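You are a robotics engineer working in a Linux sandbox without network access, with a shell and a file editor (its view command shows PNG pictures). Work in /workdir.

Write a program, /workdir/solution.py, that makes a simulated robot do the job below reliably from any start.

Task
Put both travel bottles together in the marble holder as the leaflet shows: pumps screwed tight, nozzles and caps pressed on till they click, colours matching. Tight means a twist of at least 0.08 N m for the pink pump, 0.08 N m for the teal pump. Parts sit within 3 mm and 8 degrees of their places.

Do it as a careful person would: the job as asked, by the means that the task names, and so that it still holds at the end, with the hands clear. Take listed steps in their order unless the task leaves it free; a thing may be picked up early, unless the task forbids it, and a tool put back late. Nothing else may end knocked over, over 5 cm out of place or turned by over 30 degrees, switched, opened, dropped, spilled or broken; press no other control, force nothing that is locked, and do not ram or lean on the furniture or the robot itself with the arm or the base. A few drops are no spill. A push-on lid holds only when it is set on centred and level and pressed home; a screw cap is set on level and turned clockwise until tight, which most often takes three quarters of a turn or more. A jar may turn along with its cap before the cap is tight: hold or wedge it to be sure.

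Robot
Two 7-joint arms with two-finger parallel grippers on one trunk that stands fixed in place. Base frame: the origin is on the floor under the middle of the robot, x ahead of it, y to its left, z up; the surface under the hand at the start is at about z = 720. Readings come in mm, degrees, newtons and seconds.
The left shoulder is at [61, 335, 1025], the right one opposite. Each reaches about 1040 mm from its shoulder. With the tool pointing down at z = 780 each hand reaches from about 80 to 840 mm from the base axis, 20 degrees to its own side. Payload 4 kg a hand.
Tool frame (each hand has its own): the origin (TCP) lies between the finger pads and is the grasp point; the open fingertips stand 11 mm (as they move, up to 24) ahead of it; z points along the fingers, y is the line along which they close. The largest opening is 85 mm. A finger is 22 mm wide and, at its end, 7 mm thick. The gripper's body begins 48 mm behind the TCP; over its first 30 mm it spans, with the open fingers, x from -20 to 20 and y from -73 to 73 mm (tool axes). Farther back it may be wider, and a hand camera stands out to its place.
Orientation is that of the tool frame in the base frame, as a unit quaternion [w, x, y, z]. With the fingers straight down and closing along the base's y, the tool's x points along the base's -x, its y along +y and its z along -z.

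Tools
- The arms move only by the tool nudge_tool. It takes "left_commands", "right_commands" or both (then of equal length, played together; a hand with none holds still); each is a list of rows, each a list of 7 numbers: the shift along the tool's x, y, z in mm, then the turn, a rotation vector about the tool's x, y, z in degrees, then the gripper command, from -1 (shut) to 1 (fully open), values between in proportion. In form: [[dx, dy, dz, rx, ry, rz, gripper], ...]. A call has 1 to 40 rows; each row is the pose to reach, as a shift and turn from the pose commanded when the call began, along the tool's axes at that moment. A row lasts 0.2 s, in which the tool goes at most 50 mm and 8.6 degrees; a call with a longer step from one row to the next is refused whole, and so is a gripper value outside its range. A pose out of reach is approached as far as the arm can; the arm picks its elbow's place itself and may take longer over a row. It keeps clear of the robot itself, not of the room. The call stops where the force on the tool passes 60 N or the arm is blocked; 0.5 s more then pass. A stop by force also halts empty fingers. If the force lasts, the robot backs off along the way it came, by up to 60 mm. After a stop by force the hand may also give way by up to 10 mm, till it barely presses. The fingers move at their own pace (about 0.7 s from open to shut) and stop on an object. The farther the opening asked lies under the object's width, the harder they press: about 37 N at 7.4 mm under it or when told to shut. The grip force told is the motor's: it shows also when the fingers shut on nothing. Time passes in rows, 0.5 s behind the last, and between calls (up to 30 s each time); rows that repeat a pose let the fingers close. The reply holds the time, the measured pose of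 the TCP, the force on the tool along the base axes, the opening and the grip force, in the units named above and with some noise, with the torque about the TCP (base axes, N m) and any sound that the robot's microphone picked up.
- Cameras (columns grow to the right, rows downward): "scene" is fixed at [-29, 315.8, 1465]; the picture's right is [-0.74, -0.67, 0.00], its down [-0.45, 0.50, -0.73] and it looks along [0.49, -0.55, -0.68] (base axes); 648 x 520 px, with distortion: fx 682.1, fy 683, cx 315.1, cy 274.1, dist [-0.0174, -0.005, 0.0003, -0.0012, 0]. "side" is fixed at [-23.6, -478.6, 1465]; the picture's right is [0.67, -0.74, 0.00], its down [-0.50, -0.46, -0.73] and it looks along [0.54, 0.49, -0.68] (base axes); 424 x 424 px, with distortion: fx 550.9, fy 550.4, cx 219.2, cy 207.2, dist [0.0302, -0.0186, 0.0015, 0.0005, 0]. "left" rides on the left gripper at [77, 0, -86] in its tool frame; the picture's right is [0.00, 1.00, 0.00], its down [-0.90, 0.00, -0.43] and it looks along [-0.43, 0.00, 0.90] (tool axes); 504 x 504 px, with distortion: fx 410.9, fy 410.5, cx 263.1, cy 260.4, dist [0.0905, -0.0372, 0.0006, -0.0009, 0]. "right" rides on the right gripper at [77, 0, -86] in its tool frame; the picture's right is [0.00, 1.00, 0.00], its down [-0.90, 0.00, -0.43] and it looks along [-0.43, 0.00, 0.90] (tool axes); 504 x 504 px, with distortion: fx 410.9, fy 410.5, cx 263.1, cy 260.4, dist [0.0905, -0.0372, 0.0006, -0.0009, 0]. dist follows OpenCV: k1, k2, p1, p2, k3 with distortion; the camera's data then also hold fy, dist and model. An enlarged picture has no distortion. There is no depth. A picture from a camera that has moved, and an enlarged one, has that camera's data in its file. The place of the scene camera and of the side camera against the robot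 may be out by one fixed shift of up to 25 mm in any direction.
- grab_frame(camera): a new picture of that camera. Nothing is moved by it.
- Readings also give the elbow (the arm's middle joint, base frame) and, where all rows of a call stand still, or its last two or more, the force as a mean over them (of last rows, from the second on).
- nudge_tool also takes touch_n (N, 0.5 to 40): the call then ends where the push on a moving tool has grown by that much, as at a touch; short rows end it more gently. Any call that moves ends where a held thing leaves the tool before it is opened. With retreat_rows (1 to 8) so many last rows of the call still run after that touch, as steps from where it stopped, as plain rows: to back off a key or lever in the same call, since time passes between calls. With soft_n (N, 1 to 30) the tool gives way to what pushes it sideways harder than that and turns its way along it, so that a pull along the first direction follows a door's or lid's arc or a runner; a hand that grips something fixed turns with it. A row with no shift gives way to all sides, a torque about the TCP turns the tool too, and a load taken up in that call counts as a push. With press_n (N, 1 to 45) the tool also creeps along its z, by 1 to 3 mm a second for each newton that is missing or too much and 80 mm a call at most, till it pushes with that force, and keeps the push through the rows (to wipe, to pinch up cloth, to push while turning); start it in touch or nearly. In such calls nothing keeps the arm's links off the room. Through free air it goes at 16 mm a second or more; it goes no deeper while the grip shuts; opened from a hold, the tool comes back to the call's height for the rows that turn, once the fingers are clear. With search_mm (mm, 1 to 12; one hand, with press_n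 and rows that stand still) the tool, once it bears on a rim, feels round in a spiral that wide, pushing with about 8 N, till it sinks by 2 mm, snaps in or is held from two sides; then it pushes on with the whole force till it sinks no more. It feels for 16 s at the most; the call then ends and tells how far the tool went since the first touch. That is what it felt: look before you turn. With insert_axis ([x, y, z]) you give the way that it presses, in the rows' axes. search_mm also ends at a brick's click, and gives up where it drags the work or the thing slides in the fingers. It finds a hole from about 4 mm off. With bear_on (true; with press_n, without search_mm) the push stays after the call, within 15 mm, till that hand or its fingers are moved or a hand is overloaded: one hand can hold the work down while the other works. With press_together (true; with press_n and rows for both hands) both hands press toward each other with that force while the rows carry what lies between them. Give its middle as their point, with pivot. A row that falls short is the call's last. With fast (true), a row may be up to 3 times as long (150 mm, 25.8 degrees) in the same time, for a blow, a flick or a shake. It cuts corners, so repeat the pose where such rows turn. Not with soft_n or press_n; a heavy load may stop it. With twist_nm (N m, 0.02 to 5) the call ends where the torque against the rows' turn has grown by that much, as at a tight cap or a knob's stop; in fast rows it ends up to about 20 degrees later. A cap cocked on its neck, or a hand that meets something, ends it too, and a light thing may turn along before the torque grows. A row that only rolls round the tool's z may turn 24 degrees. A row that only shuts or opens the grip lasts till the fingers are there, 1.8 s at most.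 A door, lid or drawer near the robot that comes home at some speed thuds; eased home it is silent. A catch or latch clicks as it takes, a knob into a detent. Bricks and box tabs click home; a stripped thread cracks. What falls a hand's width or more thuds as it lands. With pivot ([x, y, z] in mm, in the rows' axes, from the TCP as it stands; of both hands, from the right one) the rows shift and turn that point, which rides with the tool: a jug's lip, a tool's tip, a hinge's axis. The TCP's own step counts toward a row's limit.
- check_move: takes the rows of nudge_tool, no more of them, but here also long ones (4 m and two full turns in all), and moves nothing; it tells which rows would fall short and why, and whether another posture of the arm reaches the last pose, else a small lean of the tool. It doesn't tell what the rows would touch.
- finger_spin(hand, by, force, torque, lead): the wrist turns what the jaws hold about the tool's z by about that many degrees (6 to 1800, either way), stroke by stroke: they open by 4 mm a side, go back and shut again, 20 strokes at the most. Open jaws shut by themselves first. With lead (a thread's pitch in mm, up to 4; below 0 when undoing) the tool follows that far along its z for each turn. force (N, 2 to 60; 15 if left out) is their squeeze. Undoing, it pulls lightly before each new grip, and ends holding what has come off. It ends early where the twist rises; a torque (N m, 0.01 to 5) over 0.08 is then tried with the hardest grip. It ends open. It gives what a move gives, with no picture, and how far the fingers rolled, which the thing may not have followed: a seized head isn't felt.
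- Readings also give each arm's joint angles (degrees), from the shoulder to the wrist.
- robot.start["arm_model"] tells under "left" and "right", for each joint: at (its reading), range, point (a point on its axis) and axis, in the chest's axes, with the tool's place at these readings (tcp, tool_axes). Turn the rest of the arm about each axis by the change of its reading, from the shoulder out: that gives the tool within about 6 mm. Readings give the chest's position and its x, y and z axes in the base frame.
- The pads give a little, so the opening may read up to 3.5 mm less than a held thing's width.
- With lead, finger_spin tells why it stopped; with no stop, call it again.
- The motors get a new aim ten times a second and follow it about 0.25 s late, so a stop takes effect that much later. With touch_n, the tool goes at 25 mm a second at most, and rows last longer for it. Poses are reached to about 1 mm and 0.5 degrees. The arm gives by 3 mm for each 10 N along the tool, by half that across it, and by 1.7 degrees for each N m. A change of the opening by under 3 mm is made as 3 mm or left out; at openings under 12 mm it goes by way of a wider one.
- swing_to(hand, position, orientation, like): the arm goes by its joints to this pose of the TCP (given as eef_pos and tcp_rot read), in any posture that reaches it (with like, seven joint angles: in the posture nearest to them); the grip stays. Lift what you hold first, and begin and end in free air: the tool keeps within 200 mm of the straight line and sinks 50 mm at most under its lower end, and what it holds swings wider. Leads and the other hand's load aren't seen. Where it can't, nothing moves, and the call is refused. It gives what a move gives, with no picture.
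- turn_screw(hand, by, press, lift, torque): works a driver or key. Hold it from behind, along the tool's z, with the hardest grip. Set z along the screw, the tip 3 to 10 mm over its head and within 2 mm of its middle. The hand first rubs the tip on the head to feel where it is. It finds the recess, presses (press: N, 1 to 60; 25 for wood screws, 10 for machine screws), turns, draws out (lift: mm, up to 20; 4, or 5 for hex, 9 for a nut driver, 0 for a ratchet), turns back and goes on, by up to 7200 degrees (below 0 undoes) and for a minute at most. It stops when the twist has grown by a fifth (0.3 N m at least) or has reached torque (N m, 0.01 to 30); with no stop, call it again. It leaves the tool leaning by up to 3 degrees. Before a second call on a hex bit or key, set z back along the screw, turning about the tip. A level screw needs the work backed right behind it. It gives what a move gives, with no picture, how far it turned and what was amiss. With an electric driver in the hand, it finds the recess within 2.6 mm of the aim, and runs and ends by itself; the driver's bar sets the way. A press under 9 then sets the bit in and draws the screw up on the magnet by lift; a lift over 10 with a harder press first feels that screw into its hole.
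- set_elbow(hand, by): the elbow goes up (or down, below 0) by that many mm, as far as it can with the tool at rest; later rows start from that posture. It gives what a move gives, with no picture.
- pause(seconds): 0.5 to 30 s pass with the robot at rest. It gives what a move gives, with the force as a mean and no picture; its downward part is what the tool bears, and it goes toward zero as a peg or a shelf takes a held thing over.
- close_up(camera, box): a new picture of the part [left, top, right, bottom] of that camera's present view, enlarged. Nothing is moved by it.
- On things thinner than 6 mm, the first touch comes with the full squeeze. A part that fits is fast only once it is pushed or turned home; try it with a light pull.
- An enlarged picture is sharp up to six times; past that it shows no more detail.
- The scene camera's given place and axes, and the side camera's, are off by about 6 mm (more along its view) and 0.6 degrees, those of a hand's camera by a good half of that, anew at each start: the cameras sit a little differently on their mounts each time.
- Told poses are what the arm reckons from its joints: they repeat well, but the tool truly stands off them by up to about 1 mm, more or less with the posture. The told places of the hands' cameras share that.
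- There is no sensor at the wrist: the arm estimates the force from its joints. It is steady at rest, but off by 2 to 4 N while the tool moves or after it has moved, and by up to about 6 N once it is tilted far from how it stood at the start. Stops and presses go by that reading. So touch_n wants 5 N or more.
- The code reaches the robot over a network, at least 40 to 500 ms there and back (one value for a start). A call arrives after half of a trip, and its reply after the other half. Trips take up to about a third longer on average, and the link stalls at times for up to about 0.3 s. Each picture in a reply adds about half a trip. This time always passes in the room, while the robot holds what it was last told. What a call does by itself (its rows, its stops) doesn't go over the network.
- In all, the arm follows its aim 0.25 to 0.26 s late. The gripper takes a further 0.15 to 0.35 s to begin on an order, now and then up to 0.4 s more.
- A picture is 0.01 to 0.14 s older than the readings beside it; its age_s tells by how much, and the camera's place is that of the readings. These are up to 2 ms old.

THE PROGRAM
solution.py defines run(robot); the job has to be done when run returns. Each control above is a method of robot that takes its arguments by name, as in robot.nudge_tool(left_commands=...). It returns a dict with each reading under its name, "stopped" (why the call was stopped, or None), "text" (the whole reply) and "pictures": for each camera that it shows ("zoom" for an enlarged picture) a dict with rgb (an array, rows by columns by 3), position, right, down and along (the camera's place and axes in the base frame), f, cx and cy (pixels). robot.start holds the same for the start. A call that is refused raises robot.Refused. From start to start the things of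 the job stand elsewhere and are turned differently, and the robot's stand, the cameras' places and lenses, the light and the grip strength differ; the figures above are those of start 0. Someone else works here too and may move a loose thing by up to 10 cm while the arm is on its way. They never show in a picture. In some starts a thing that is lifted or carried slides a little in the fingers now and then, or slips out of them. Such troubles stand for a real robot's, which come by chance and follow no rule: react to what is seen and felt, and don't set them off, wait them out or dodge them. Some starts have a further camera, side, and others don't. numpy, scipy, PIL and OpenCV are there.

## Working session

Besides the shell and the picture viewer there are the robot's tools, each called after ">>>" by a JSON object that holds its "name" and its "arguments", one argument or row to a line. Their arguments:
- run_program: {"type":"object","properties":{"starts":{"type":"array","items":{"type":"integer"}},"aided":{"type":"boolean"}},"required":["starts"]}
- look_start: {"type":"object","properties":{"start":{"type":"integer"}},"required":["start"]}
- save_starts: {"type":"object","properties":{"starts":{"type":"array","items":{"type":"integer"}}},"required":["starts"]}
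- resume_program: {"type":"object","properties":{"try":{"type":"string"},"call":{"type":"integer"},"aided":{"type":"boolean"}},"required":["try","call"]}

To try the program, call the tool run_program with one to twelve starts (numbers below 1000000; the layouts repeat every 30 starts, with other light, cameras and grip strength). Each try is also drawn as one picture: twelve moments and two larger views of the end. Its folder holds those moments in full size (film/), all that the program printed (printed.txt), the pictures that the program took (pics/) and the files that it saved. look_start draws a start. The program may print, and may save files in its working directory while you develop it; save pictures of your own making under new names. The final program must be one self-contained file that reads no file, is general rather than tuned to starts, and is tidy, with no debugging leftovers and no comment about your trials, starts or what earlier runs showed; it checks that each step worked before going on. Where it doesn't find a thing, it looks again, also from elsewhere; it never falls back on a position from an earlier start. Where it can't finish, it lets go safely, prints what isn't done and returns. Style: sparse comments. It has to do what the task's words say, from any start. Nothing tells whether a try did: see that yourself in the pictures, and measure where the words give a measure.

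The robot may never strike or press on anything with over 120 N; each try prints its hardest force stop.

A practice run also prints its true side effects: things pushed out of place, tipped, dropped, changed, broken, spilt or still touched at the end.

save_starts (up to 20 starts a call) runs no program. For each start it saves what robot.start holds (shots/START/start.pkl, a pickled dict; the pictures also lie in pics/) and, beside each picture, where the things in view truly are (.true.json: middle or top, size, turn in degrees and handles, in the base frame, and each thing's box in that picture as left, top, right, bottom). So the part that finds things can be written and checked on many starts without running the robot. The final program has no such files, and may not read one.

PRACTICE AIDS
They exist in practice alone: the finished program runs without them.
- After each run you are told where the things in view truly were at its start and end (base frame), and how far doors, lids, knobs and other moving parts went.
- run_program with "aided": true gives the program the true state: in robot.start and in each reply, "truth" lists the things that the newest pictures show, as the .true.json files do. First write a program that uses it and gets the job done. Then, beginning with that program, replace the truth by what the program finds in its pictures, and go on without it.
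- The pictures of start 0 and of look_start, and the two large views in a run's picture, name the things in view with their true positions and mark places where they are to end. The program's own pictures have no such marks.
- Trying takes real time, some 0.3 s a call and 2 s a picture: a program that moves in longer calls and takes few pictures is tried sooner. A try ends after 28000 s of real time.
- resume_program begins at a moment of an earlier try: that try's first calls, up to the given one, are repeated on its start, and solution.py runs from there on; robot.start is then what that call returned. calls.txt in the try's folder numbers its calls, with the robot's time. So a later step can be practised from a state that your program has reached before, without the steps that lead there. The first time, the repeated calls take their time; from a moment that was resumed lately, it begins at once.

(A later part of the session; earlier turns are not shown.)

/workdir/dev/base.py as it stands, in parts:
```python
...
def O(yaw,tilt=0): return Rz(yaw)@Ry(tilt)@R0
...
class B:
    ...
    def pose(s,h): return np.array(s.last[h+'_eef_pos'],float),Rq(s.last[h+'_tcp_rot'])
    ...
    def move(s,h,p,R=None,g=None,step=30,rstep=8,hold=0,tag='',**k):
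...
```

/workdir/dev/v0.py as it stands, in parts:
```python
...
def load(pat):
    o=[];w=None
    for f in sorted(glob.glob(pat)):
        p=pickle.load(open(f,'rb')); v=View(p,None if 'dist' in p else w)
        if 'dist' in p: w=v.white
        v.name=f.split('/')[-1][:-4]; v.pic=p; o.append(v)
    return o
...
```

View /workdir/dev/a.png

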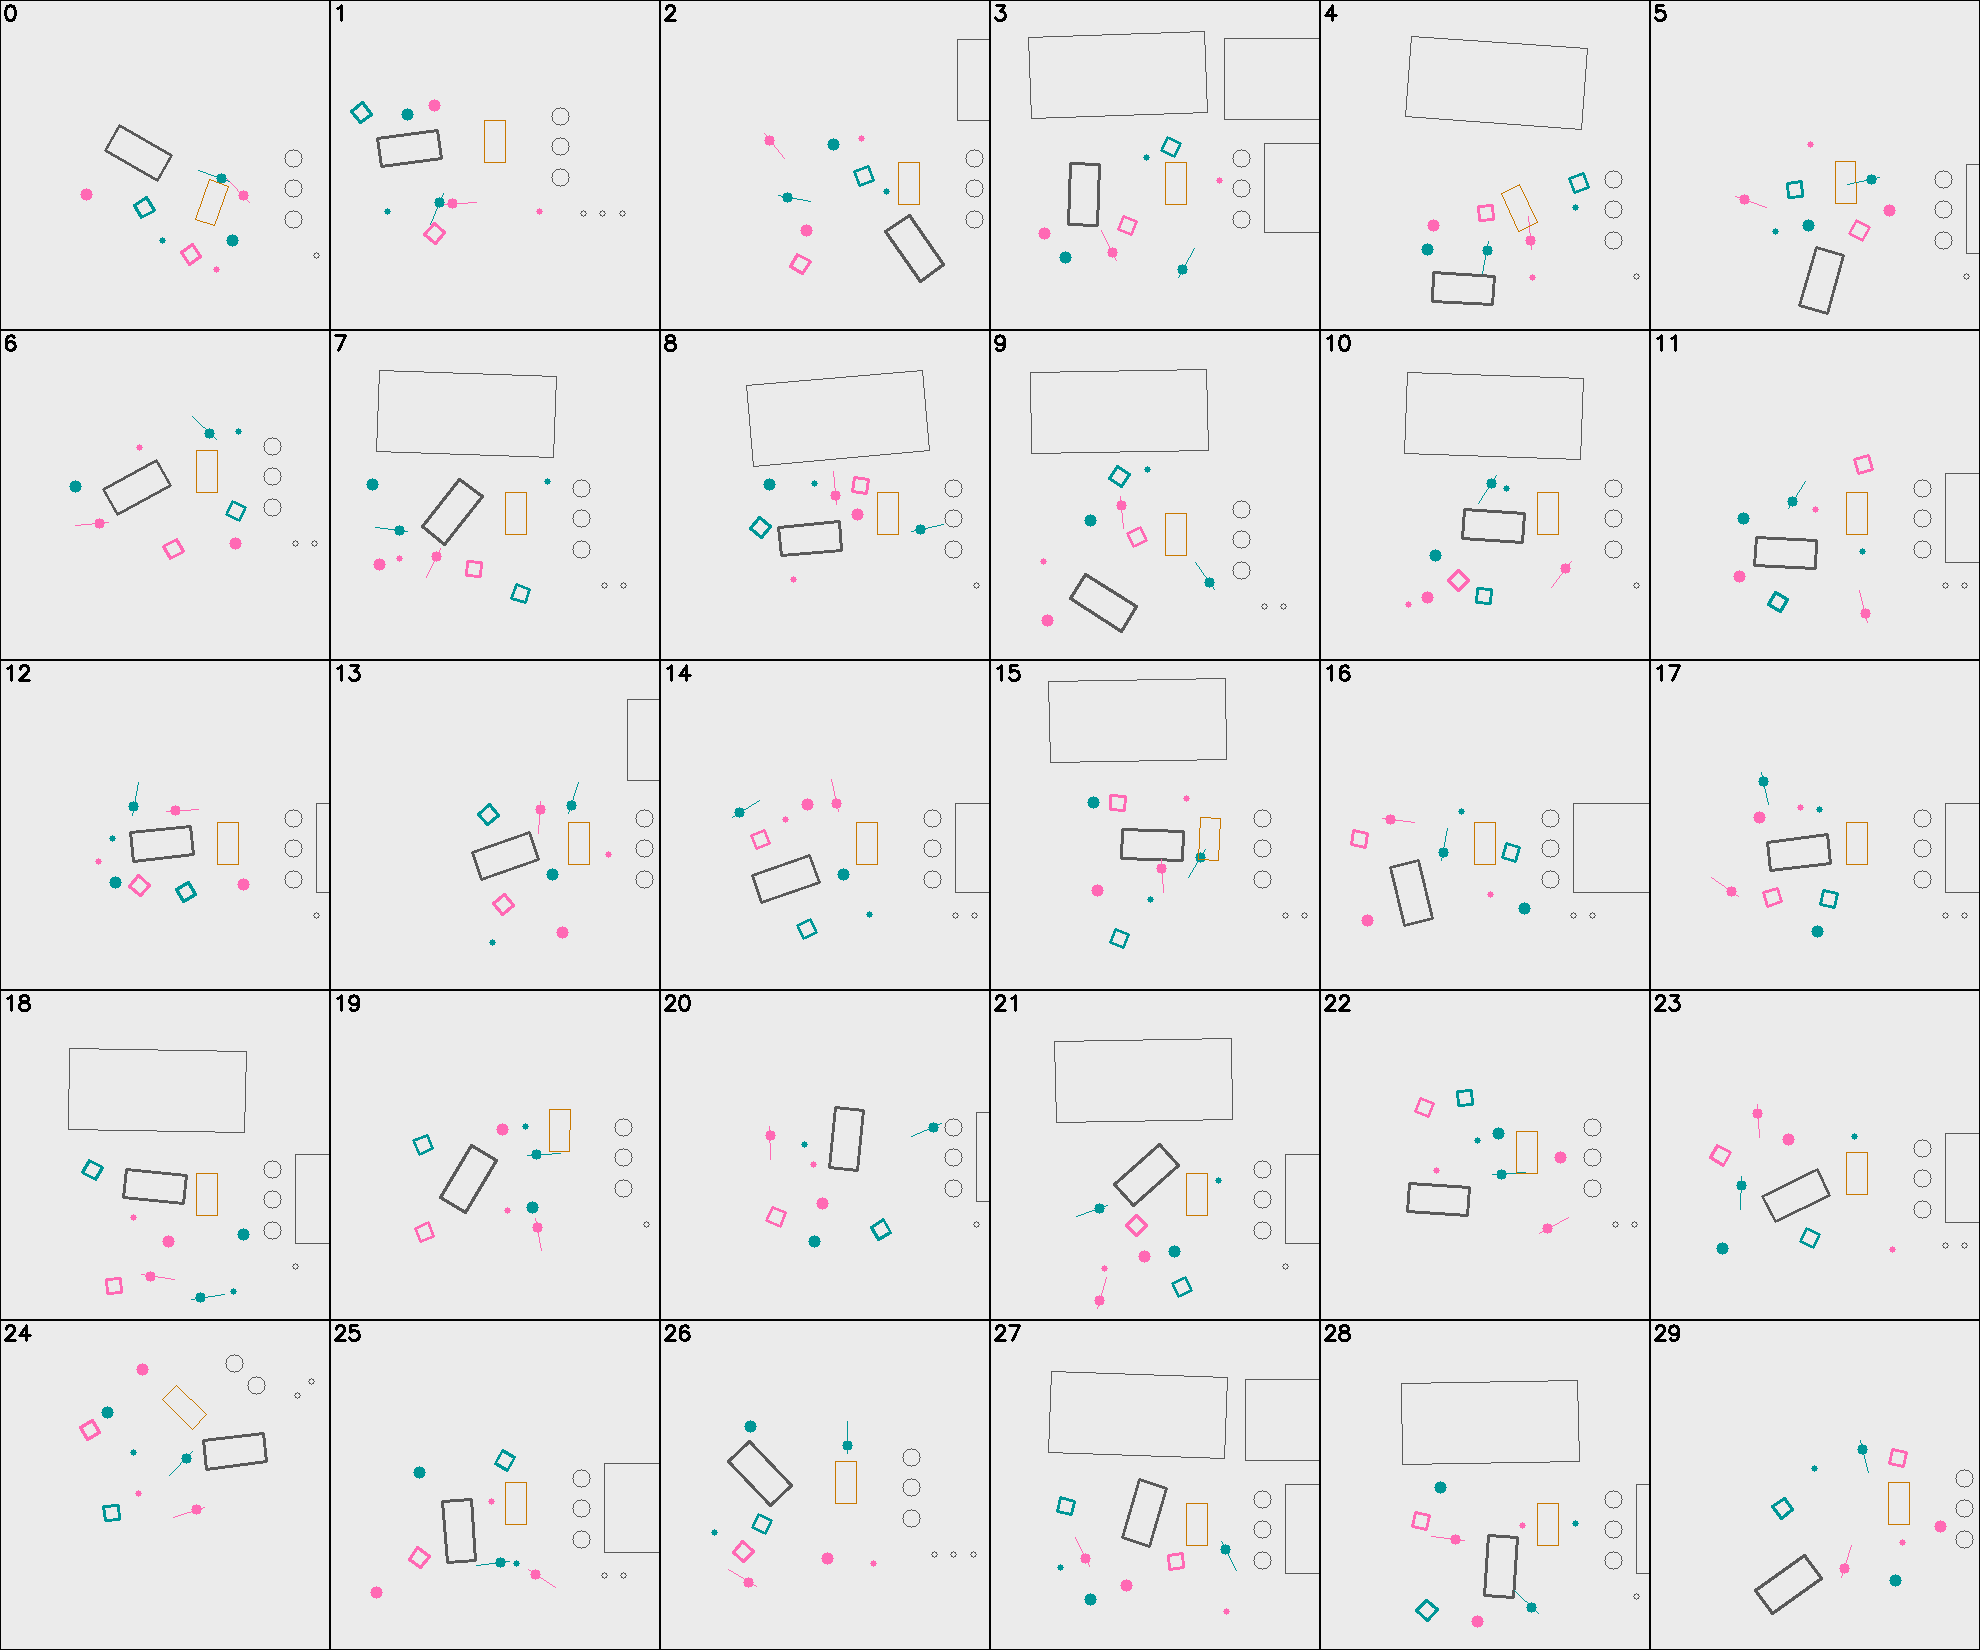

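View /workdir/dev/b.png

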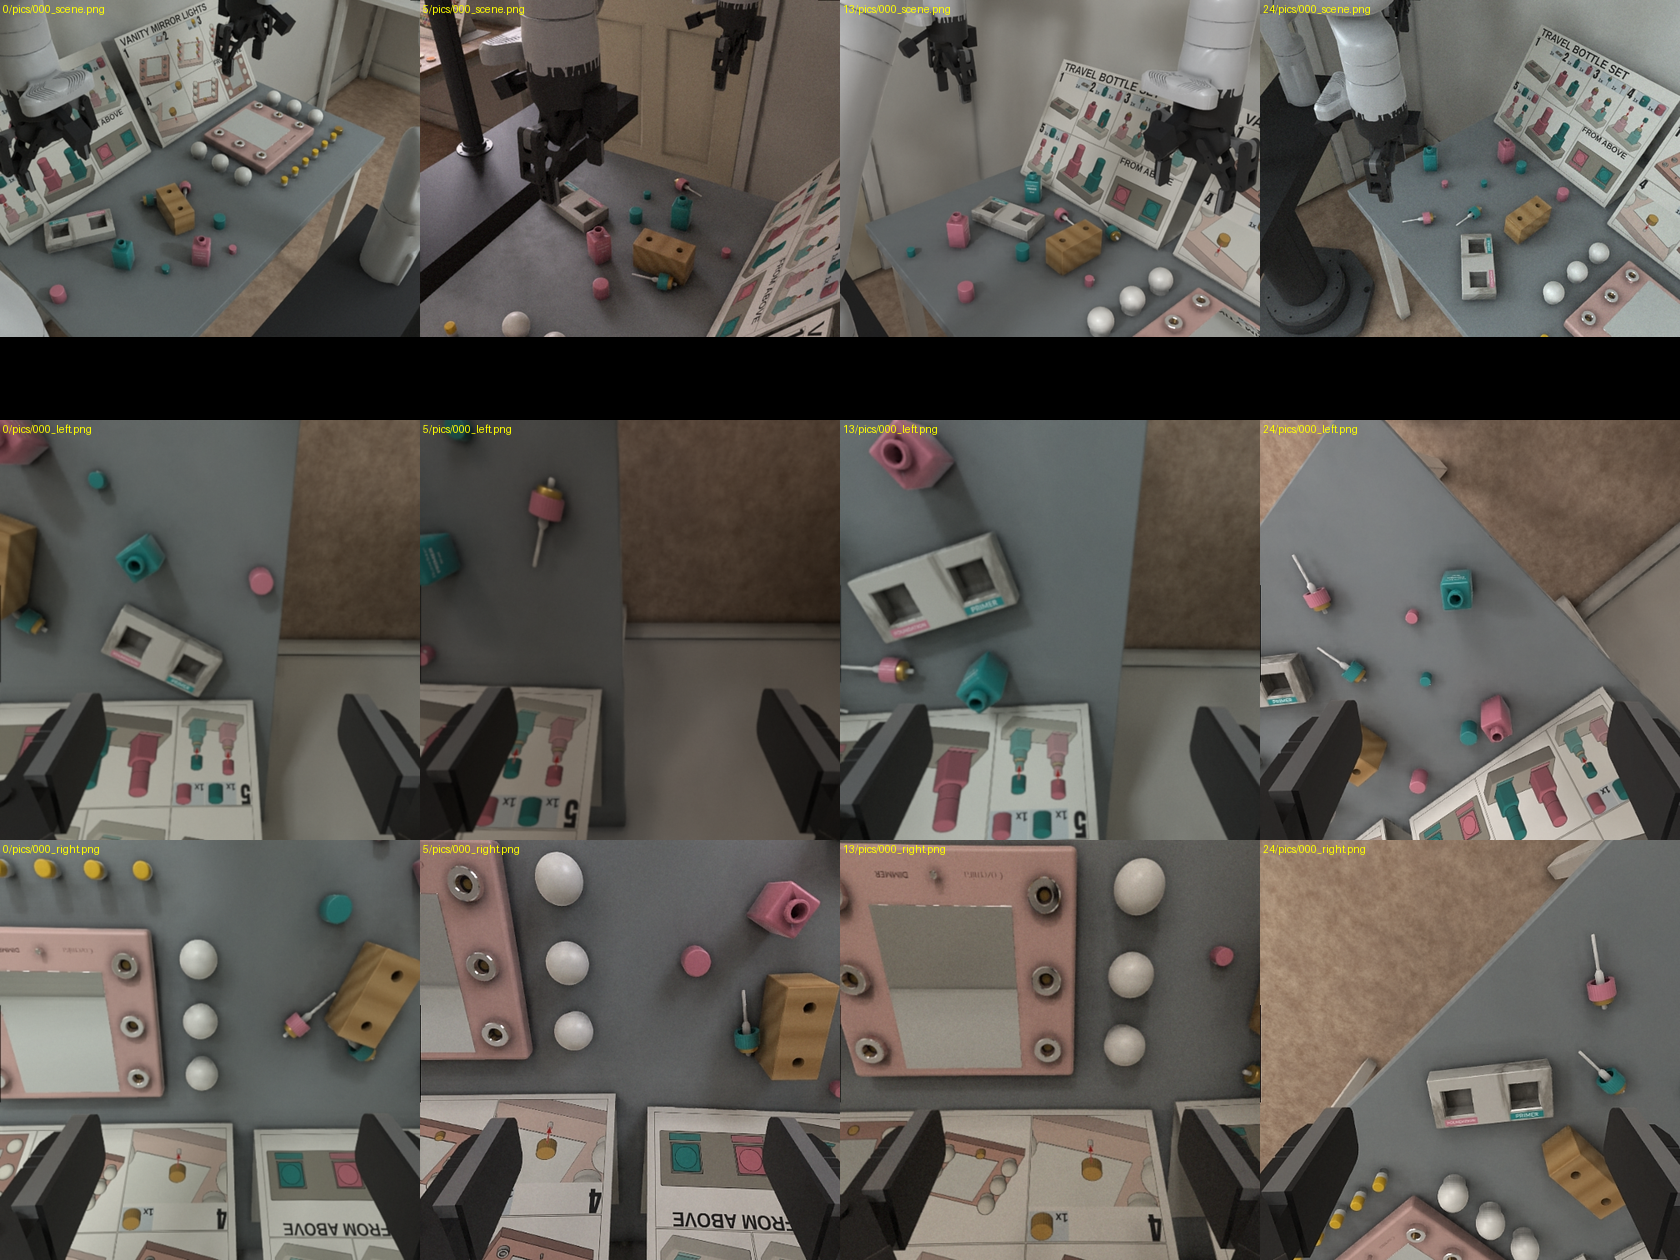

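```bash
cd /workdir; cat dev/base.py > solution.py; cat >> solution.py <<'EOF'

def run(robot):
    b=B(robot)
    b.show=lambda tag,h,r: (r.get('stopped') or [k for k in r if 'reach' in k]) and print(tag,h,r.get('stopped'),[k for k in r if 'reach' in k],r[h+'_joint angles'])
    CAM=np.array([77,0,-86.])
    S={'left':1,'right':-1}
    b.move('right',[300,-480,1080],O(-60),step=45)
    for h,ys in(('left',(210,120,30)),('right',(-270,-180,-90))):
        s=S[h]
        b.move(h,[400,ys[0],1040],O(90*s),step=45)
        for x,t in((380,15),(530,22),(680,28)):
            R=O(180*s,t)
            for y in ys:
                b.move(h,np.array([x,y,1120])-R@CAM,R,step=45,hold=1)
                pic=robot.grab_frame(camera=h)['pictures'][h]; pic=dict(pic); pic['hand']=h
                pic['tcp']={k:b.pose(k) for k in S}; pic['q']=b.last[h+'_joint angles']; pic['elbow']=b.last[h+'_elbow']
                pickle.dump(pic,open(f'{b.n:03d}.pkl','wb')); b.n+=1
            ys=ys[::-1]
        b.move(h,[300,480*s,1080],O(120*s),step=45)
EOF
```

```text
(no output)
```

>>> {"name": "run_program", "arguments": {
  "starts": [0,4,5,8,15,19,20,22,24,29]
}}

```text
start 0: the program ran to its end; ended at 45 s after 41 calls; force stops 0; side effects: none; picture: runs/014_start0/film.png
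truly, at the start (base frame, mm): marble bottle holder middle [591.0, 23.0, 734.0], turned 60.0 degrees; pink travel bottle middle [349.0, -102.0, 755.0], turned -146.0 degrees; teal travel bottle middle [461.0, 9.0, 755.0], turned 121.0 degrees; pink pump middle [502.0, -214.0, 734.0], turned -45.0 degrees; pink nozzle middle [315.0, -163.0, 727.0], turned -123.0 degrees; pink bottle cap middle [492.0, 148.0, 733.0], turned -13.0 degrees; teal pump middle [537.0, -157.0, 734.0], turned -19.0 degrees; teal nozzle middle [384.0, -34.0, 727.0], turned -107.0 degrees; teal bottle cap middle [383.0, -200.0, 733.0], turned -80.0 degrees; opal globe middle [433.0, -347.0, 741.0], turned 180.0 degrees; opal globe middle [506.0, -347.0, 741.0], turned 180.0 degrees; led module middle [348.0, -400.0, 735.0], turned 180.0 degrees; opal globe middle [579.0, -347.0, 741.0], turned 180.0 degrees; pump rest middle [473.0, -152.0, 749.0], turned -110.0 degrees; led module middle [348.0, -447.0, 735.0], turned 180.0 degrees; led module middle [348.0, -494.0, 735.0], turned 180.0 degrees
truly, at the end (base frame, mm): marble bottle holder middle [591.0, 23.0, 734.0], turned 60.0 degrees; pink travel bottle middle [349.0, -102.0, 755.0], turned -146.0 degrees; teal travel bottle middle [461.0, 9.0, 755.0], turned 121.0 degrees; pink pump middle [502.0, -214.0, 734.0], turned -45.0 degrees; pink nozzle middle [315.0, -163.0, 727.0], turned -123.0 degrees; pink bottle cap middle [492.0, 148.0, 733.0], turned -13.0 degrees; teal pump middle [537.0, -157.0, 734.0], turned -19.0 degrees; teal nozzle middle [384.0, -34.0, 727.0], turned -107.0 degrees; teal bottle cap middle [383.0, -200.0, 733.0], turned -80.0 degrees; led module middle [348.0, -494.0, 735.0], turned 180.0 degrees; led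 module middle [348.0, -447.0, 735.0], turned 180.0 degrees; led module middle [348.0, -541.0, 735.0], turned 180.0 degrees; led module middle [348.0, -400.0, 735.0], turned 180.0 degrees; led module middle [348.0, -588.0, 735.0], turned 180.0 degrees; opal globe middle [433.0, -347.0, 741.0], turned 180.0 degrees; vanity mirror middle [508.0, -515.0, 738.0], turned -90.0 degrees

start 4: the program ran to its end; ended at 49 s after 41 calls; force stops 0; side effects: none; picture: runs/014_start4/film.png
truly, at the start (base frame, mm): marble bottle holder middle [268.0, 12.0, 734.0], turned 87.0 degrees; pink travel bottle middle [449.0, -42.0, 755.0], turned -86.0 degrees; teal travel bottle middle [520.0, -264.0, 755.0], turned 20.0 degrees; pink pump middle [401.0, -147.0, 734.0], turned -86.0 degrees; pink nozzle middle [294.0, -152.0, 727.0], turned 134.0 degrees; pink bottle cap middle [420.0, 83.0, 733.0], turned 134.0 degrees; teal pump middle [342.0, -42.0, 734.0], turned 80.0 degrees; teal nozzle middle [461.0, -255.0, 727.0], turned 39.0 degrees; teal bottle cap middle [362.0, 98.0, 733.0], turned -46.0 degrees; opal globe middle [456.0, -347.0, 741.0], turned 180.0 degrees; opal globe middle [529.0, -347.0, 741.0], turned 180.0 degrees; opal globe middle [383.0, -347.0, 741.0], turned 180.0 degrees; leaflet middle [759.0, -67.0, 853.0], turned -94.0 degrees; pump rest middle [460.0, -121.0, 749.0], turned -65.0 degrees; led module middle [298.0, -400.0, 735.0], turned 180.0 degrees; led module middle [298.0, -447.0, 735.0], turned 180.0 degrees
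truly, at the end (base frame, mm): marble bottle holder middle [268.0, 12.0, 734.0], turned 87.0 degrees; pink travel bottle middle [449.0, -42.0, 755.0], turned -86.0 degrees; teal travel bottle middle [520.0, -264.0, 755.0], turned 20.0 degrees; pink pump middle [401.0, -147.0, 734.0], turned -86.0 degrees; pink nozzle middle [294.0, -152.0, 727.0], turned 134.0 degrees; pink bottle cap middle [420.0, 83.0, 733.0], turned 134.0 degrees; teal pump middle [342.0, -42.0, 734.0], turned 80.0 degrees; teal nozzle middle [461.0, -255.0, 727.0], turned 39.0 degrees; teal bottle cap middle [362.0, 98.0, 733.0], turned -46.0 degrees; led module middle [298.0, -494.0, 735.0], turned 180.0 degrees; led module middle [298.0, -447.0, 735.0], turned 180.0 degrees; led module middle [298.0, -541.0, 735.0], turned 180.0 degrees; led module middle [298.0, -400.0, 735.0], turned 180.0 degrees; led module middle [298.0, -588.0, 735.0], turned 180.0 degrees; opal globe middle [383.0, -347.0, 741.0], turned 180.0 degrees; vanity mirror middle [458.0, -515.0, 738.0], turned -90.0 degrees

start 5: the program ran to its end; ended at 48 s after 41 calls; force stops 0; side effects: none; picture: runs/014_start5/film.png
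truly, at the start (base frame, mm): marble bottle holder middle [287.0, -56.0, 734.0], turned 164.0 degrees; pink travel bottle middle [407.0, -146.0, 755.0], turned 60.0 degrees; teal travel bottle middle [504.0, 8.0, 755.0], turned -175.0 degrees; pink pump middle [475.0, 112.0, 734.0], turned 161.0 degrees; pink nozzle middle [611.0, -30.0, 727.0], turned -124.0 degrees; pink bottle cap middle [455.0, -217.0, 733.0], turned 36.0 degrees; teal pump middle [524.0, -156.0, 734.0], turned 12.0 degrees; teal nozzle middle [404.0, 54.0, 727.0], turned -120.0 degrees; teal bottle cap middle [418.0, -24.0, 733.0], turned 51.0 degrees; opal globe middle [456.0, -347.0, 741.0], turned 180.0 degrees; opal globe middle [529.0, -347.0, 741.0], turned 180.0 degrees; opal globe middle [383.0, -347.0, 741.0], turned 180.0 degrees; pump rest middle [521.0, -113.0, 749.0], turned -89.0 degrees; led module middle [298.0, -400.0, 735.0], turned 180.0 degrees; vanity mirror middle [458.0, -515.0, 738.0], turned -90.0 degrees; led module middle [298.0, -447.0, 735.0], turned 180.0 degrees
truly, at the end (base frame, mm): marble bottle holder middle [287.0, -56.0, 734.0], turned 164.0 degrees; pink travel bottle middle [407.0, -146.0, 755.0], turned 60.0 degrees; teal travel bottle middle [504.0, 8.0, 755.0], turned -175.0 degrees; pink pump middle [475.0, 112.0, 734.0], turned 161.0 degrees; pink nozzle middle [611.0, -30.0, 727.0], turned -124.0 degrees; pink bottle cap middle [455.0, -217.0, 733.0], turned 36.0 degrees; teal pump middle [524.0, -156.0, 734.0], turned 12.0 degrees; teal nozzle middle [404.0, 54.0, 727.0], turned -120.0 degrees; teal bottle cap middle [418.0, -24.0, 733.0], turned 51.0 degrees; led module middle [298.0, -494.0, 735.0], turned 180.0 degrees; led module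 middle [298.0, -447.0, 735.0], turned 180.0 degrees; led module middle [298.0, -541.0, 735.0], turned 180.0 degrees; led module middle [298.0, -400.0, 735.0], turned 180.0 degrees; led module middle [298.0, -588.0, 735.0], turned 180.0 degrees; opal globe middle [383.0, -347.0, 741.0], turned 180.0 degrees; vanity mirror middle [458.0, -515.0, 738.0], turned -90.0 degrees

start 8: the program ran to its end; ended at 62 s after 41 calls; force stops 0; side effects: none; picture: runs/014_start8/film.png
truly, at the start (base frame, mm): marble bottle holder middle [459.0, -5.0, 734.0], turned 95.0 degrees; pink travel bottle middle [586.0, -125.0, 755.0], turned -98.0 degrees; teal travel bottle middle [486.0, 114.0, 755.0], turned -130.0 degrees; pink pump middle [580.0, -64.0, 734.0], turned -84.0 degrees; pink nozzle middle [361.0, 35.0, 727.0], turned 55.0 degrees; pink bottle cap middle [516.0, -117.0, 733.0], turned 154.0 degrees; teal pump middle [484.0, -284.0, 734.0], turned -168.0 degrees; teal nozzle middle [590.0, -15.0, 727.0], turned -69.0 degrees; teal bottle cap middle [588.0, 91.0, 733.0], turned 63.0 degrees; pump rest middle [518.0, -190.0, 749.0], turned -90.0 degrees; opal globe middle [506.0, -347.0, 741.0], turned -180.0 degrees; opal globe middle [579.0, -347.0, 741.0], turned -180.0 degrees; opal globe middle [433.0, -347.0, 741.0], turned -180.0 degrees; leaflet middle [746.0, -71.0, 853.0], turned -85.0 degrees; led module middle [348.0, -400.0, 735.0], turned -180.0 degrees; led module middle [348.0, -447.0, 735.0], turned -180.0 degrees
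truly, at the end (base frame, mm): marble bottle holder middle [459.0, -5.0, 734.0], turned 95.0 degrees; pink travel bottle middle [586.0, -125.0, 755.0], turned -98.0 degrees; teal travel bottle middle [486.0, 114.0, 755.0], turned -130.0 degrees; pink pump middle [580.0, -64.0, 734.0], turned -84.0 degrees; pink nozzle middle [361.0, 35.0, 727.0], turned 55.0 degrees; pink bottle cap middle [516.0, -117.0, 733.0], turned 154.0 degrees; teal pump middle [484.0, -284.0, 734.0], turned -168.0 degrees; teal nozzle middle [590.0, -15.0, 727.0], turned -69.0 degrees; teal bottle cap middle [588.0, 91.0, 733.0], turned 63.0 degrees; led module middle [348.0, -494.0, 735.0], turned -180.0 degrees; led module middle [348.0, -447.0, 735.0], turned -180.0 degrees; led module middle [348.0, -541.0, 735.0], turned -180.0 degrees; led module middle [348.0, -400.0, 735.0], turned -180.0 degrees; led module middle [348.0, -588.0, 735.0], turned -180.0 degrees; opal globe middle [433.0, -347.0, 741.0], turned -180.0 degrees; vanity mirror middle [508.0, -515.0, 738.0], turned -90.0 degrees

start 15: the program ran to its end; ended at 50 s after 41 calls; force stops 0; side effects: none; picture: runs/014_start15/film.png
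truly, at the start (base frame, mm): marble bottle holder middle [515.0, -34.0, 734.0], turned -92.0 degrees; pink travel bottle middle [615.0, 49.0, 755.0], turned 88.0 degrees; teal travel bottle middle [292.0, 45.0, 755.0], turned 69.0 degrees; pink pump middle [441.0, -58.0, 734.0], turned 95.0 degrees; pink nozzle middle [627.0, -116.0, 727.0], turned 62.0 degrees; pink bottle cap middle [406.0, 96.0, 733.0], turned -106.0 degrees; teal pump middle [471.0, -140.0, 734.0], turned 59.0 degrees; teal nozzle middle [385.0, -29.0, 727.0], turned -106.0 degrees; teal bottle cap middle [617.0, 107.0, 733.0], turned 67.0 degrees; opal globe middle [506.0, -297.0, 741.0], turned 180.0 degrees; pump rest middle [529.0, -170.0, 749.0], turned -92.0 degrees; opal globe middle [433.0, -297.0, 741.0], turned 180.0 degrees; opal globe middle [579.0, -297.0, 741.0], turned 180.0 degrees; led module middle [348.0, -350.0, 735.0], turned 180.0 degrees; led module middle [348.0, -397.0, 735.0], turned 180.0 degrees; leaflet middle [812.0, 1.0, 853.0], turned -89.0 degrees
truly, at the end (base frame, mm): marble bottle holder middle [515.0, -34.0, 734.0], turned -92.0 degrees; pink travel bottle middle [615.0, 49.0, 755.0], turned 88.0 degrees; teal travel bottle middle [292.0, 45.0, 755.0], turned 69.0 degrees; pink pump middle [441.0, -58.0, 734.0], turned 95.0 degrees; pink nozzle middle [627.0, -116.0, 727.0], turned 62.0 degrees; pink bottle cap middle [406.0, 96.0, 733.0], turned -106.0 degrees; teal pump middle [471.0, -140.0, 734.0], turned 59.0 degrees; teal nozzle middle [385.0, -29.0, 727.0], turned -106.0 degrees; teal bottle cap middle [617.0, 107.0, 733.0], turned 67.0 degrees; led module middle [348.0, -491.0, 735.0], turned 180.0 degrees; led module middle [348.0, -444.0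, 735.0], turned 180.0 degrees; led module middle [348.0, -538.0, 735.0], turned 180.0 degrees; led module middle [348.0, -397.0, 735.0], turned 180.0 degrees; led module middle [348.0, -350.0, 735.0], turned 180.0 degrees; vanity mirror middle [508.0, -465.0, 738.0], turned -90.0 degrees; opal globe middle [433.0, -297.0, 741.0], turned 180.0 degrees

start 19: the program ran to its end; ended at 50 s after 41 calls; force stops 0; side effects: none; picture: runs/014_start19/film.png
truly, at the start (base frame, mm): marble bottle holder middle [506.0, 23.0, 734.0], turned -31.0 degrees; pink travel bottle middle [379.0, 128.0, 755.0], turned 113.0 degrees; teal travel bottle middle [587.0, 131.0, 755.0], turned 21.0 degrees; pink pump middle [373.0, -144.0, 734.0], turned 101.0 degrees; pink nozzle middle [431.0, -69.0, 727.0], turned 86.0 degrees; pink bottle cap middle [624.0, -57.0, 733.0], turned 177.0 degrees; teal pump middle [564.0, -157.0, 734.0], turned -178.0 degrees; teal nozzle middle [630.0, -112.0, 727.0], turned 89.0 degrees; teal bottle cap middle [438.0, -129.0, 733.0], turned 98.0 degrees; opal globe middle [483.0, -347.0, 741.0], turned 180.0 degrees; opal globe middle [556.0, -347.0, 741.0], turned 180.0 degrees; led module middle [398.0, -400.0, 735.0], turned 180.0 degrees; pump rest middle [621.0, -194.0, 749.0], turned -91.0 degrees; opal globe middle [629.0, -347.0, 741.0], turned 180.0 degrees; led module middle [398.0, -447.0, 735.0], turned 180.0 degrees; led module middle [398.0, -494.0, 735.0], turned 180.0 degrees
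truly, at the end (base frame, mm): marble bottle holder middle [506.0, 23.0, 734.0], turned -31.0 degrees; pink travel bottle middle [379.0, 128.0, 755.0], turned 113.0 degrees; teal travel bottle middle [587.0, 131.0, 755.0], turned 21.0 degrees; pink pump middle [373.0, -144.0, 734.0], turned 101.0 degrees; pink nozzle middle [431.0, -69.0, 727.0], turned 86.0 degrees; pink bottle cap middle [624.0, -57.0, 733.0], turned 177.0 degrees; teal pump middle [564.0, -157.0, 734.0], turned -178.0 degrees; teal nozzle middle [630.0, -112.0, 727.0], turned 89.0 degrees; teal bottle cap middle [438.0, -129.0, 733.0], turned 98.0 degrees; led module middle [398.0, -494.0, 735.0], turned 180.0 degrees; led module middle [398.0, -447.0, 735.0], turned 180.0 degrees; led module middle [398.0, -541.0, 735.0], turned 180.0 degrees; led module middle [398.0, -400.0, 735.0], turned 180.0 degrees; led module middle [398.0, -588.0, 735.0], turned 180.0 degrees; opal globe middle [483.0, -347.0, 741.0], turned 180.0 degrees; vanity mirror middle [558.0, -515.0, 738.0], turned -90.0 degrees

start 20: the program ran to its end; ended at 48 s after 41 calls; force stops 0; side effects: none; picture: runs/014_start20/film.png
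truly, at the start (base frame, mm): marble bottle holder middle [601.0, -91.0, 734.0], turned 174.0 degrees; pink travel bottle middle [416.0, 76.0, 755.0], turned -113.0 degrees; teal travel bottle middle [385.0, -173.0, 755.0], turned 31.0 degrees; pink pump middle [592.0, 90.0, 734.0], turned 92.0 degrees; pink nozzle middle [540.0, -13.0, 727.0], turned 74.0 degrees; pink bottle cap middle [447.0, -33.0, 733.0], turned 83.0 degrees; teal pump middle [622.0, -281.0, 734.0], turned 24.0 degrees; teal nozzle middle [587.0, 10.0, 727.0], turned 160.0 degrees; teal bottle cap middle [356.0, -15.0, 733.0], turned 18.0 degrees; opal globe middle [483.0, -347.0, 741.0], turned -180.0 degrees; opal globe middle [556.0, -347.0, 741.0], turned -180.0 degrees; led module middle [398.0, -400.0, 735.0], turned -180.0 degrees; opal globe middle [629.0, -347.0, 741.0], turned -180.0 degrees; led module middle [398.0, -447.0, 735.0], turned -180.0 degrees; vanity mirror middle [558.0, -515.0, 738.0], turned -90.0 degrees; led module middle [398.0, -494.0, 735.0], turned -180.0 degrees
truly, at the end (base frame, mm): marble bottle holder middle [601.0, -91.0, 734.0], turned 174.0 degrees; pink travel bottle middle [416.0, 76.0, 755.0], turned -113.0 degrees; teal travel bottle middle [385.0, -173.0, 755.0], turned 31.0 degrees; pink pump middle [592.0, 90.0, 734.0], turned 92.0 degrees; pink nozzle middle [540.0, -13.0, 727.0], turned 74.0 degrees; pink bottle cap middle [447.0, -33.0, 733.0], turned 83.0 degrees; teal pump middle [622.0, -281.0, 734.0], turned 24.0 degrees; teal nozzle middle [587.0, 10.0, 727.0], turned 160.0 degrees; teal bottle cap middle [356.0, -15.0, 733.0], turned 18.0 degrees; led module middle [398.0, -400.0, 735.0], turned -180.0 degrees; led module middle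 [398.0, -447.0, 735.0], turned -180.0 degrees; opal globe middle [483.0, -347.0, 741.0], turned -180.0 degrees; led module middle [398.0, -494.0, 735.0], turned -180.0 degrees; led module middle [398.0, -541.0, 735.0], turned -180.0 degrees; opal globe middle [556.0, -347.0, 741.0], turned -180.0 degrees; led module middle [398.0, -588.0, 735.0], turned -180.0 degrees
move right None ['right hand out of reach, approached as far as the arm can'] [47.2, 61.4, 135.2, 106.4, -44.1, 117.4, -175.4]
move right None ['right hand out of reach, approached as far as the arm can'] [47.1, 61.2, 135.4, 106.8, -44.1, 117.3, -175.6]
move right None ['right hand out of reach, approached as far as the arm can'] [47.1, 61.3, 135.3, 107.0, -44.1, 117.1, -175.4]
move right None ['right hand out of reach, approached as far as the arm can'] [47.1, 61.2, 135.6, 107.5, -44.1, 117.2, -175.5]
move right None ['right hand out of reach, approached as far as the arm can'] [47.1, 61.2, 135.5, 107.5, -44.1, 117.2, -175.5]
move right None ['right hand out of reach, approached as far as the arm can'] [47.0, 61.3, 135.7, 107.5, -44.2, 117.3, -175.8]
move right None ['right hand out of reach, approached as far as the arm can'] [46.9, 61.3, 135.6, 107.8, -44.1, 117.1, -175.6]
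move right None ['right hand out of reach, approached as far as the arm can'] [46.9, 61.3, 135.6, 107.8, -44.1, 117.1, -175.6]
move right None ['right hand out of reach, approached as far as the arm can'] [47.0, 61.5, 135.9, 108.1, -44.4, 117.1, -175.9]
move right None ['right hand out of reach, approached as far as the arm can'] [47.0, 61.5, 135.9, 108.3, -44.5, 117.0, -175.8]
move right None ['right hand out of reach, approached as far as the arm can'] [44.6, 61.4, 137.0, 108.9, -43.9, 117.5, -175.4]

start 22: the program ran to its end; ended at 47 s after 41 calls; force stops 0; side effects: none; picture: runs/014_start22/film.png
truly, at the start (base frame, mm): marble bottle holder middle [457.0, 71.0, 734.0], turned -94.0 degrees; pink travel bottle middle [676.0, 104.0, 755.0], turned 70.0 degrees; teal travel bottle middle [698.0, 8.0, 755.0], turned -175.0 degrees; pink pump middle [396.0, -205.0, 734.0], turned -151.0 degrees; pink nozzle middle [526.0, 76.0, 727.0], turned 148.0 degrees; pink bottle cap middle [558.0, -220.0, 733.0], turned -176.0 degrees; teal pump middle [518.0, -97.0, 734.0], turned -177.0 degrees; teal nozzle middle [597.0, -23.0, 727.0], turned 15.0 degrees; teal bottle cap middle [614.0, -73.0, 733.0], turned -173.0 degrees; opal globe middle [483.0, -297.0, 741.0], turned 180.0 degrees; opal globe middle [556.0, -297.0, 741.0], turned 180.0 degrees; pump rest middle [568.0, -140.0, 749.0], turned -90.0 degrees; led module middle [398.0, -350.0, 735.0], turned 180.0 degrees; opal globe middle [629.0, -297.0, 741.0], turned 180.0 degrees; led module middle [398.0, -397.0, 735.0], turned 180.0 degrees; led module middle [398.0, -444.0, 735.0], turned 180.0 degrees
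truly, at the end (base frame, mm): marble bottle holder middle [457.0, 71.0, 734.0], turned -94.0 degrees; pink travel bottle middle [676.0, 104.0, 755.0], turned 70.0 degrees; teal travel bottle middle [698.0, 8.0, 755.0], turned -175.0 degrees; pink pump middle [396.0, -205.0, 734.0], turned -151.0 degrees; pink nozzle middle [526.0, 76.0, 727.0], turned 148.0 degrees; pink bottle cap middle [558.0, -220.0, 733.0], turned -176.0 degrees; teal pump middle [518.0, -97.0, 734.0], turned -177.0 degrees; teal nozzle middle [597.0, -23.0, 727.0], turned 15.0 degrees; teal bottle cap middle [614.0, -73.0, 733.0], turned -173.0 degrees; led module middle [398.0, -491.0, 735.0], turned 180.0 degrees; led module middle [398.0, -444.0, 735.0], turned 180.0 degrees; led module middle [398.0, -538.0, 735.0], turned 180.0 degrees; led module middle [398.0, -397.0, 735.0], turned 180.0 degrees; led module middle [398.0, -350.0, 735.0], turned 180.0 degrees; opal globe middle [483.0, -297.0, 741.0], turned 180.0 degrees; vanity mirror middle [558.0, -465.0, 738.0], turned -90.0 degrees

start 24: the program ran to its end; ended at 60 s after 41 calls; force stops 0; side effects: none; picture: runs/014_start24/film.png
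truly, at the start (base frame, mm): marble bottle holder middle [643.0, -207.0, 734.0], turned 97.0 degrees; pink travel bottle middle [694.0, 139.0, 755.0], turned 120.0 degrees; teal travel bottle middle [496.0, 87.0, 755.0], turned -85.0 degrees; pink pump middle [498.0, -98.0, 734.0], turned 18.0 degrees; pink nozzle middle [542.0, 24.0, 727.0], turned 20.0 degrees; pink bottle cap middle [838.0, 14.0, 733.0], turned 2.0 degrees; teal pump middle [613.0, -78.0, 734.0], turned 47.0 degrees; teal nozzle middle [641.0, 36.0, 727.0], turned 137.0 degrees; teal bottle cap middle [736.0, 98.0, 733.0], turned -87.0 degrees; pump rest middle [748.0, -86.0, 749.0], turned -45.0 degrees; opal globe middle [799.0, -257.0, 741.0], turned -135.0 degrees; led module middle [776.0, -355.0, 735.0], turned -135.0 degrees; opal globe middle [851.0, -206.0, 741.0], turned -135.0 degrees; led module middle [810.0, -388.0, 735.0], turned -135.0 degrees
truly, at the end (base frame, mm): marble bottle holder middle [643.0, -207.0, 734.0], turned 97.0 degrees; pink travel bottle middle [694.0, 139.0, 755.0], turned 120.0 degrees; teal travel bottle middle [496.0, 87.0, 755.0], turned -85.0 degrees; pink pump middle [498.0, -98.0, 734.0], turned 18.0 degrees; pink nozzle middle [542.0, 24.0, 727.0], turned 20.0 degrees; pink bottle cap middle [838.0, 14.0, 733.0], turned 2.0 degrees; teal pump middle [613.0, -78.0, 734.0], turned 47.0 degrees; teal nozzle middle [641.0, 36.0, 727.0], turned 137.0 degrees; teal bottle cap middle [736.0, 98.0, 733.0], turned -87.0 degrees

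start 29: the program ran to its end; ended at 42 s after 41 calls; force stops 0; side effects: none; picture: runs/014_start29/film.png
truly, at the start (base frame, mm): marble bottle holder middle [326.0, 23.0, 734.0], turned 126.0 degrees; pink travel bottle middle [627.0, -238.0, 755.0], turned -12.0 degrees; teal travel bottle middle [508.0, 37.0, 755.0], turned 37.0 degrees; pink pump middle [381.0, -115.0, 734.0], turned -107.0 degrees; pink nozzle middle [425.0, -248.0, 727.0], turned -155.0 degrees; pink bottle cap middle [465.0, -338.0, 733.0], turned -173.0 degrees; teal pump middle [631.0, -158.0, 734.0], turned 103.0 degrees; teal nozzle middle [601.0, -39.0, 727.0], turned 52.0 degrees; teal bottle cap middle [335.0, -232.0, 733.0], turned 100.0 degrees; opal globe middle [506.0, -397.0, 741.0], turned 180.0 degrees; opal globe middle [579.0, -397.0, 741.0], turned 180.0 degrees; opal globe middle [433.0, -397.0, 741.0], turned 180.0 degrees; pump rest middle [518.0, -240.0, 749.0], turned -90.0 degrees; vanity mirror middle [508.0, -565.0, 738.0], turned -90.0 degrees; led module middle [348.0, -450.0, 735.0], turned 180.0 degrees; led module middle [348.0, -497.0, 735.0], turned 180.0 degrees
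truly, at the end (base frame, mm): marble bottle holder middle [326.0, 23.0, 734.0], turned 126.0 degrees; pink travel bottle middle [627.0, -238.0, 755.0], turned -12.0 degrees; teal travel bottle middle [508.0, 37.0, 755.0], turned 37.0 degrees; pink pump middle [381.0, -115.0, 734.0], turned -107.0 degrees; pink nozzle middle [425.0, -248.0, 727.0], turned -155.0 degrees; pink bottle cap middle [465.0, -338.0, 733.0], turned -173.0 degrees; teal pump middle [631.0, -158.0, 734.0], turned 103.0 degrees; teal nozzle middle [601.0, -39.0, 727.0], turned 52.0 degrees; teal bottle cap middle [335.0, -232.0, 733.0], turned 100.0 degrees; opal globe middle [433.0, -397.0, 741.0], turned 180.0 degrees; led module middle [348.0, -450.0, 735.0], turned 180.0 degrees; led module middle [348.0, -497.0, 735.0], turned 180.0 degrees; opal globe middle [506.0, -397.0, 741.0], turned 180.0 degrees; pump rest middle [518.0, -240.0, 749.0], turned -90.0 degrees; led module middle [348.0, -544.0, 735.0], turned 180.0 degrees; opal globe middle [579.0, -397.0, 741.0], turned 180.0 degrees
move right None ['right hand out of reach, approached as far as the arm can'] [47.0, 61.5, 135.2, 106.3, -44.1, 117.3, -175.3]
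move right None ['right hand out of reach, approached as far as the arm can'] [46.9, 61.3, 135.2, 106.5, -44.1, 117.4, -175.6]
move right None ['right hand out of reach, approached as far as the arm can'] [46.8, 61.3, 135.4, 107.0, -44.2, 117.2, -175.5]
move right None ['right hand out of reach, approached as far as the arm can'] [46.9, 61.3, 135.5, 107.2, -44.0, 117.3, -175.6]
move right None ['right hand out of reach, approached as far as the arm can'] [46.8, 61.4, 135.6, 107.2, -44.1, 117.3, -175.8]
move right None ['right hand out of reach, approached as far as the arm can'] [47.1, 61.5, 135.9, 107.7, -44.3, 117.0, -175.6]
move right None ['right hand out of reach, approached as far as the arm can'] [46.6, 61.3, 135.7, 107.9, -44.4, 117.1, -175.7]
move right None ['right hand out of reach, approached as far as the arm can'] [46.7, 61.3, 135.7, 107.9, -44.4, 117.1, -175.7]
move right None ['right hand out of reach, approached as far as the arm can'] [46.7, 61.3, 135.7, 107.9, -44.4, 117.1, -175.7]
move right None ['right hand out of reach, approached as far as the arm can'] [46.7, 61.4, 135.6, 108.1, -44.4, 117.0, -175.7]
move right None ['right hand out of reach, approached as far as the arm can'] [44.8, 61.6, 136.8, 108.7, -44.0, 117.3, -175.3]
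```

```bash
cd /workdir; python - <<'EOF'
import pickle,numpy as np,glob,cv2
from scipy.spatial.transform import Rotation as Rot
for s in range(30):
    d=pickle.load(open(f'shots/{s}/start.pkl','rb'))
    o=[]
    for h in('left','right'):
        q=d[h+'_tcp_rot'];R=Rot.from_quat([*q[1:],q[0]]).as_matrix()
        o.append(f"{np.round(d[h+'_eef_pos']).astype(int).tolist()} {np.round(d[h+'_joint angles']).astype(int).tolist()}".replace(' ',''))
    print(s,*o)
for f in sorted(glob.glob('runs/014_start0/*.pkl'))[::2]:
    p=pickle.load(open(f,'rb')); print(p['hand'],p['position'],p['q'],p['elbow'])
ims=[cv2.resize(pickle.load(open(f,'rb'))['rgb'],(300,300),interpolation=cv2.INTER_AREA) for f in sorted(glob.glob('runs/014_start0/*.pkl'))]
cv2.imwrite('dev/a.png',np.vstack([np.hstack(ims[i:i+6]) for i in(0,6,12)])[...,::-1])
EOF
```

```text
0 [449,97,1051][14,22,-24,80,9,80,141] [439,-321,1056][-52,37,-92,92,37,89,139]
1 [495,384,988][37,34,72,94,-33,77,-140] [450,-95,1062][16,22,-23,78,8,82,141]
2 [376,23,1013][41,20,-5,88,2,72,134] [563,-354,988][27,35,53,80,-28,78,-154]
3 [511,184,1025][-10,31,-48,79,23,80,143] [535,-270,991][-25,37,-57,82,31,77,147]
4 [529,126,982][4,34,-33,77,19,74,142] [456,-295,1066][-44,34,-84,87,34,89,141]
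5 [506,199,968][-6,29,-35,88,18,68,148] [468,-276,1012][-40,40,-83,92,40,84,133]
6 [502,209,1053][-11,26,-42,78,17,82,149] [474,-266,1004][-28,26,-55,92,22,73,150]
7 [467,277,1029][-36,29,-68,90,27,79,146] [453,-77,1050][18,24,-23,78,9,80,139]
8 [509,191,1042][-7,28,-40,78,18,81,148] [507,-196,1000][-13,32,-49,84,24,76,142]
9 [458,291,1024][-41,30,-72,93,29,79,146] [448,-106,1046][8,23,-32,82,12,79,139]
10 [481,253,1023][-28,28,-59,88,25,78,146] [496,-224,1026][-24,34,-65,84,31,82,139]
11 [497,219,988][-13,28,-41,89,19,71,149] [504,-203,988][-15,32,-50,86,25,73,142]
12 [506,198,991][-6,28,-35,86,16,72,149] [487,-241,1038][-30,36,-74,84,34,85,136]
13 [456,57,988][20,28,-22,83,11,71,136] [512,-464,981][14,30,50,88,-24,73,-142]
14 [469,272,1014][-32,27,-60,92,24,75,149] [500,-213,1052][-16,28,-51,79,22,83,146]
15 [507,194,980][-5,29,-34,86,17,70,148] [485,-245,1070][-30,32,-71,80,30,88,141]
16 [433,154,1066][-15,24,-60,85,21,83,134] [505,-201,1018][-16,32,-54,82,26,79,141]
17 [494,229,995][-20,30,-52,89,24,73,144] [479,-256,1018][-26,27,-55,89,22,76,149]
18 [520,159,986][-4,33,-40,81,22,74,142] [498,-220,983][-21,33,-57,89,28,73,140]
19 [508,195,1047][-8,27,-40,77,17,82,149] [462,-286,1061][-42,34,-82,87,34,88,140]
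20 [539,74,1050][14,36,-28,60,16,88,141] [501,-378,1038][30,25,56,86,-20,80,-154]
21 [419,189,1074][-6,13,-34,89,7,80,151] [494,-225,1047][-24,32,-63,81,28,84,141]
22 [478,258,1003][-17,22,-38,92,14,71,157] [482,-251,1031][-33,37,-77,87,36,85,136]
23 [540,285,969][-30,43,-66,84,40,79,142] [500,-212,992][-16,30,-49,87,24,73,144]
24 [445,117,1073][9,20,-29,79,10,83,142] [498,-219,1008][-24,35,-65,86,32,79,137]
25 [499,216,1060][-7,23,-33,79,13,82,154] [492,-231,1060][-26,32,-68,80,30,87,141]
26 [489,236,1028][-31,41,-81,85,40,88,131] [509,-191,1035][-11,30,-48,78,22,81,144]
27 [509,190,975][-11,32,-45,86,24,71,142] [495,-224,1035][-25,33,-66,83,30,83,139]
28 [518,165,972][-6,34,-44,83,24,72,140] [497,-220,986][-18,31,-51,89,24,72,144]
29 [444,121,1071][7,20,-31,80,10,82,142] [537,-387,1013][26,31,54,82,-25,80,-151]
left [ 379.1  210.2 1119.5] [11.7, -9.1, -16.9, 121.9, 5.5, 53.7, -31.5] [-5.9, 348.8, 1440.0]
left [ 379.5   29.3 1118.8] [29.2, 11.7, -34.2, 103.4, 22.6, 61.9, -72.4] [135.0, 296.3, 1438.1]
left [ 529.6  119.8 1120. ] [12.2, 15.1, -26.7, 101.7, 26.2, 49.8, -51.3] [166.0, 313.0, 1432.1]
left [ 680.7  209.3 1119.2] [0.5, 26.6, -21.6, 88.1, 26.7, 42.7, -33.6] [246.2, 334.0, 1402.1]
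left [ 679.4   29.9 1119. ] [24.8, 35.6, -16.3, 72.1, 32.2, 54.1, -51.0] [283.1, 233.0, 1368.0]
right [ 379.8 -179.5 1118.3] [-65.5, -36.8, -60.0, 119.1, -35.8, 68.3, 16.9] [-54.2, -100.2, 1358.1]
right [ 531.1  -90.  1119.5] [-94.1, -38.1, -94.3, 98.2, -41.4, 59.1, 6.8] [66.9, -64.9, 1351.9]
right [ 530.8 -268.4 1119.9] [-107.5, -24.1, -92.7, 110.2, -36.9, 50.9, 29.5] [102.1, -157.2, 1406.0]
right [ 679.6 -179.4 1119.4] [-124.3, -41.9, -107.9, 86.3, -50.4, 54.5, 22.5] [210.1, -86.2, 1334.0]
```

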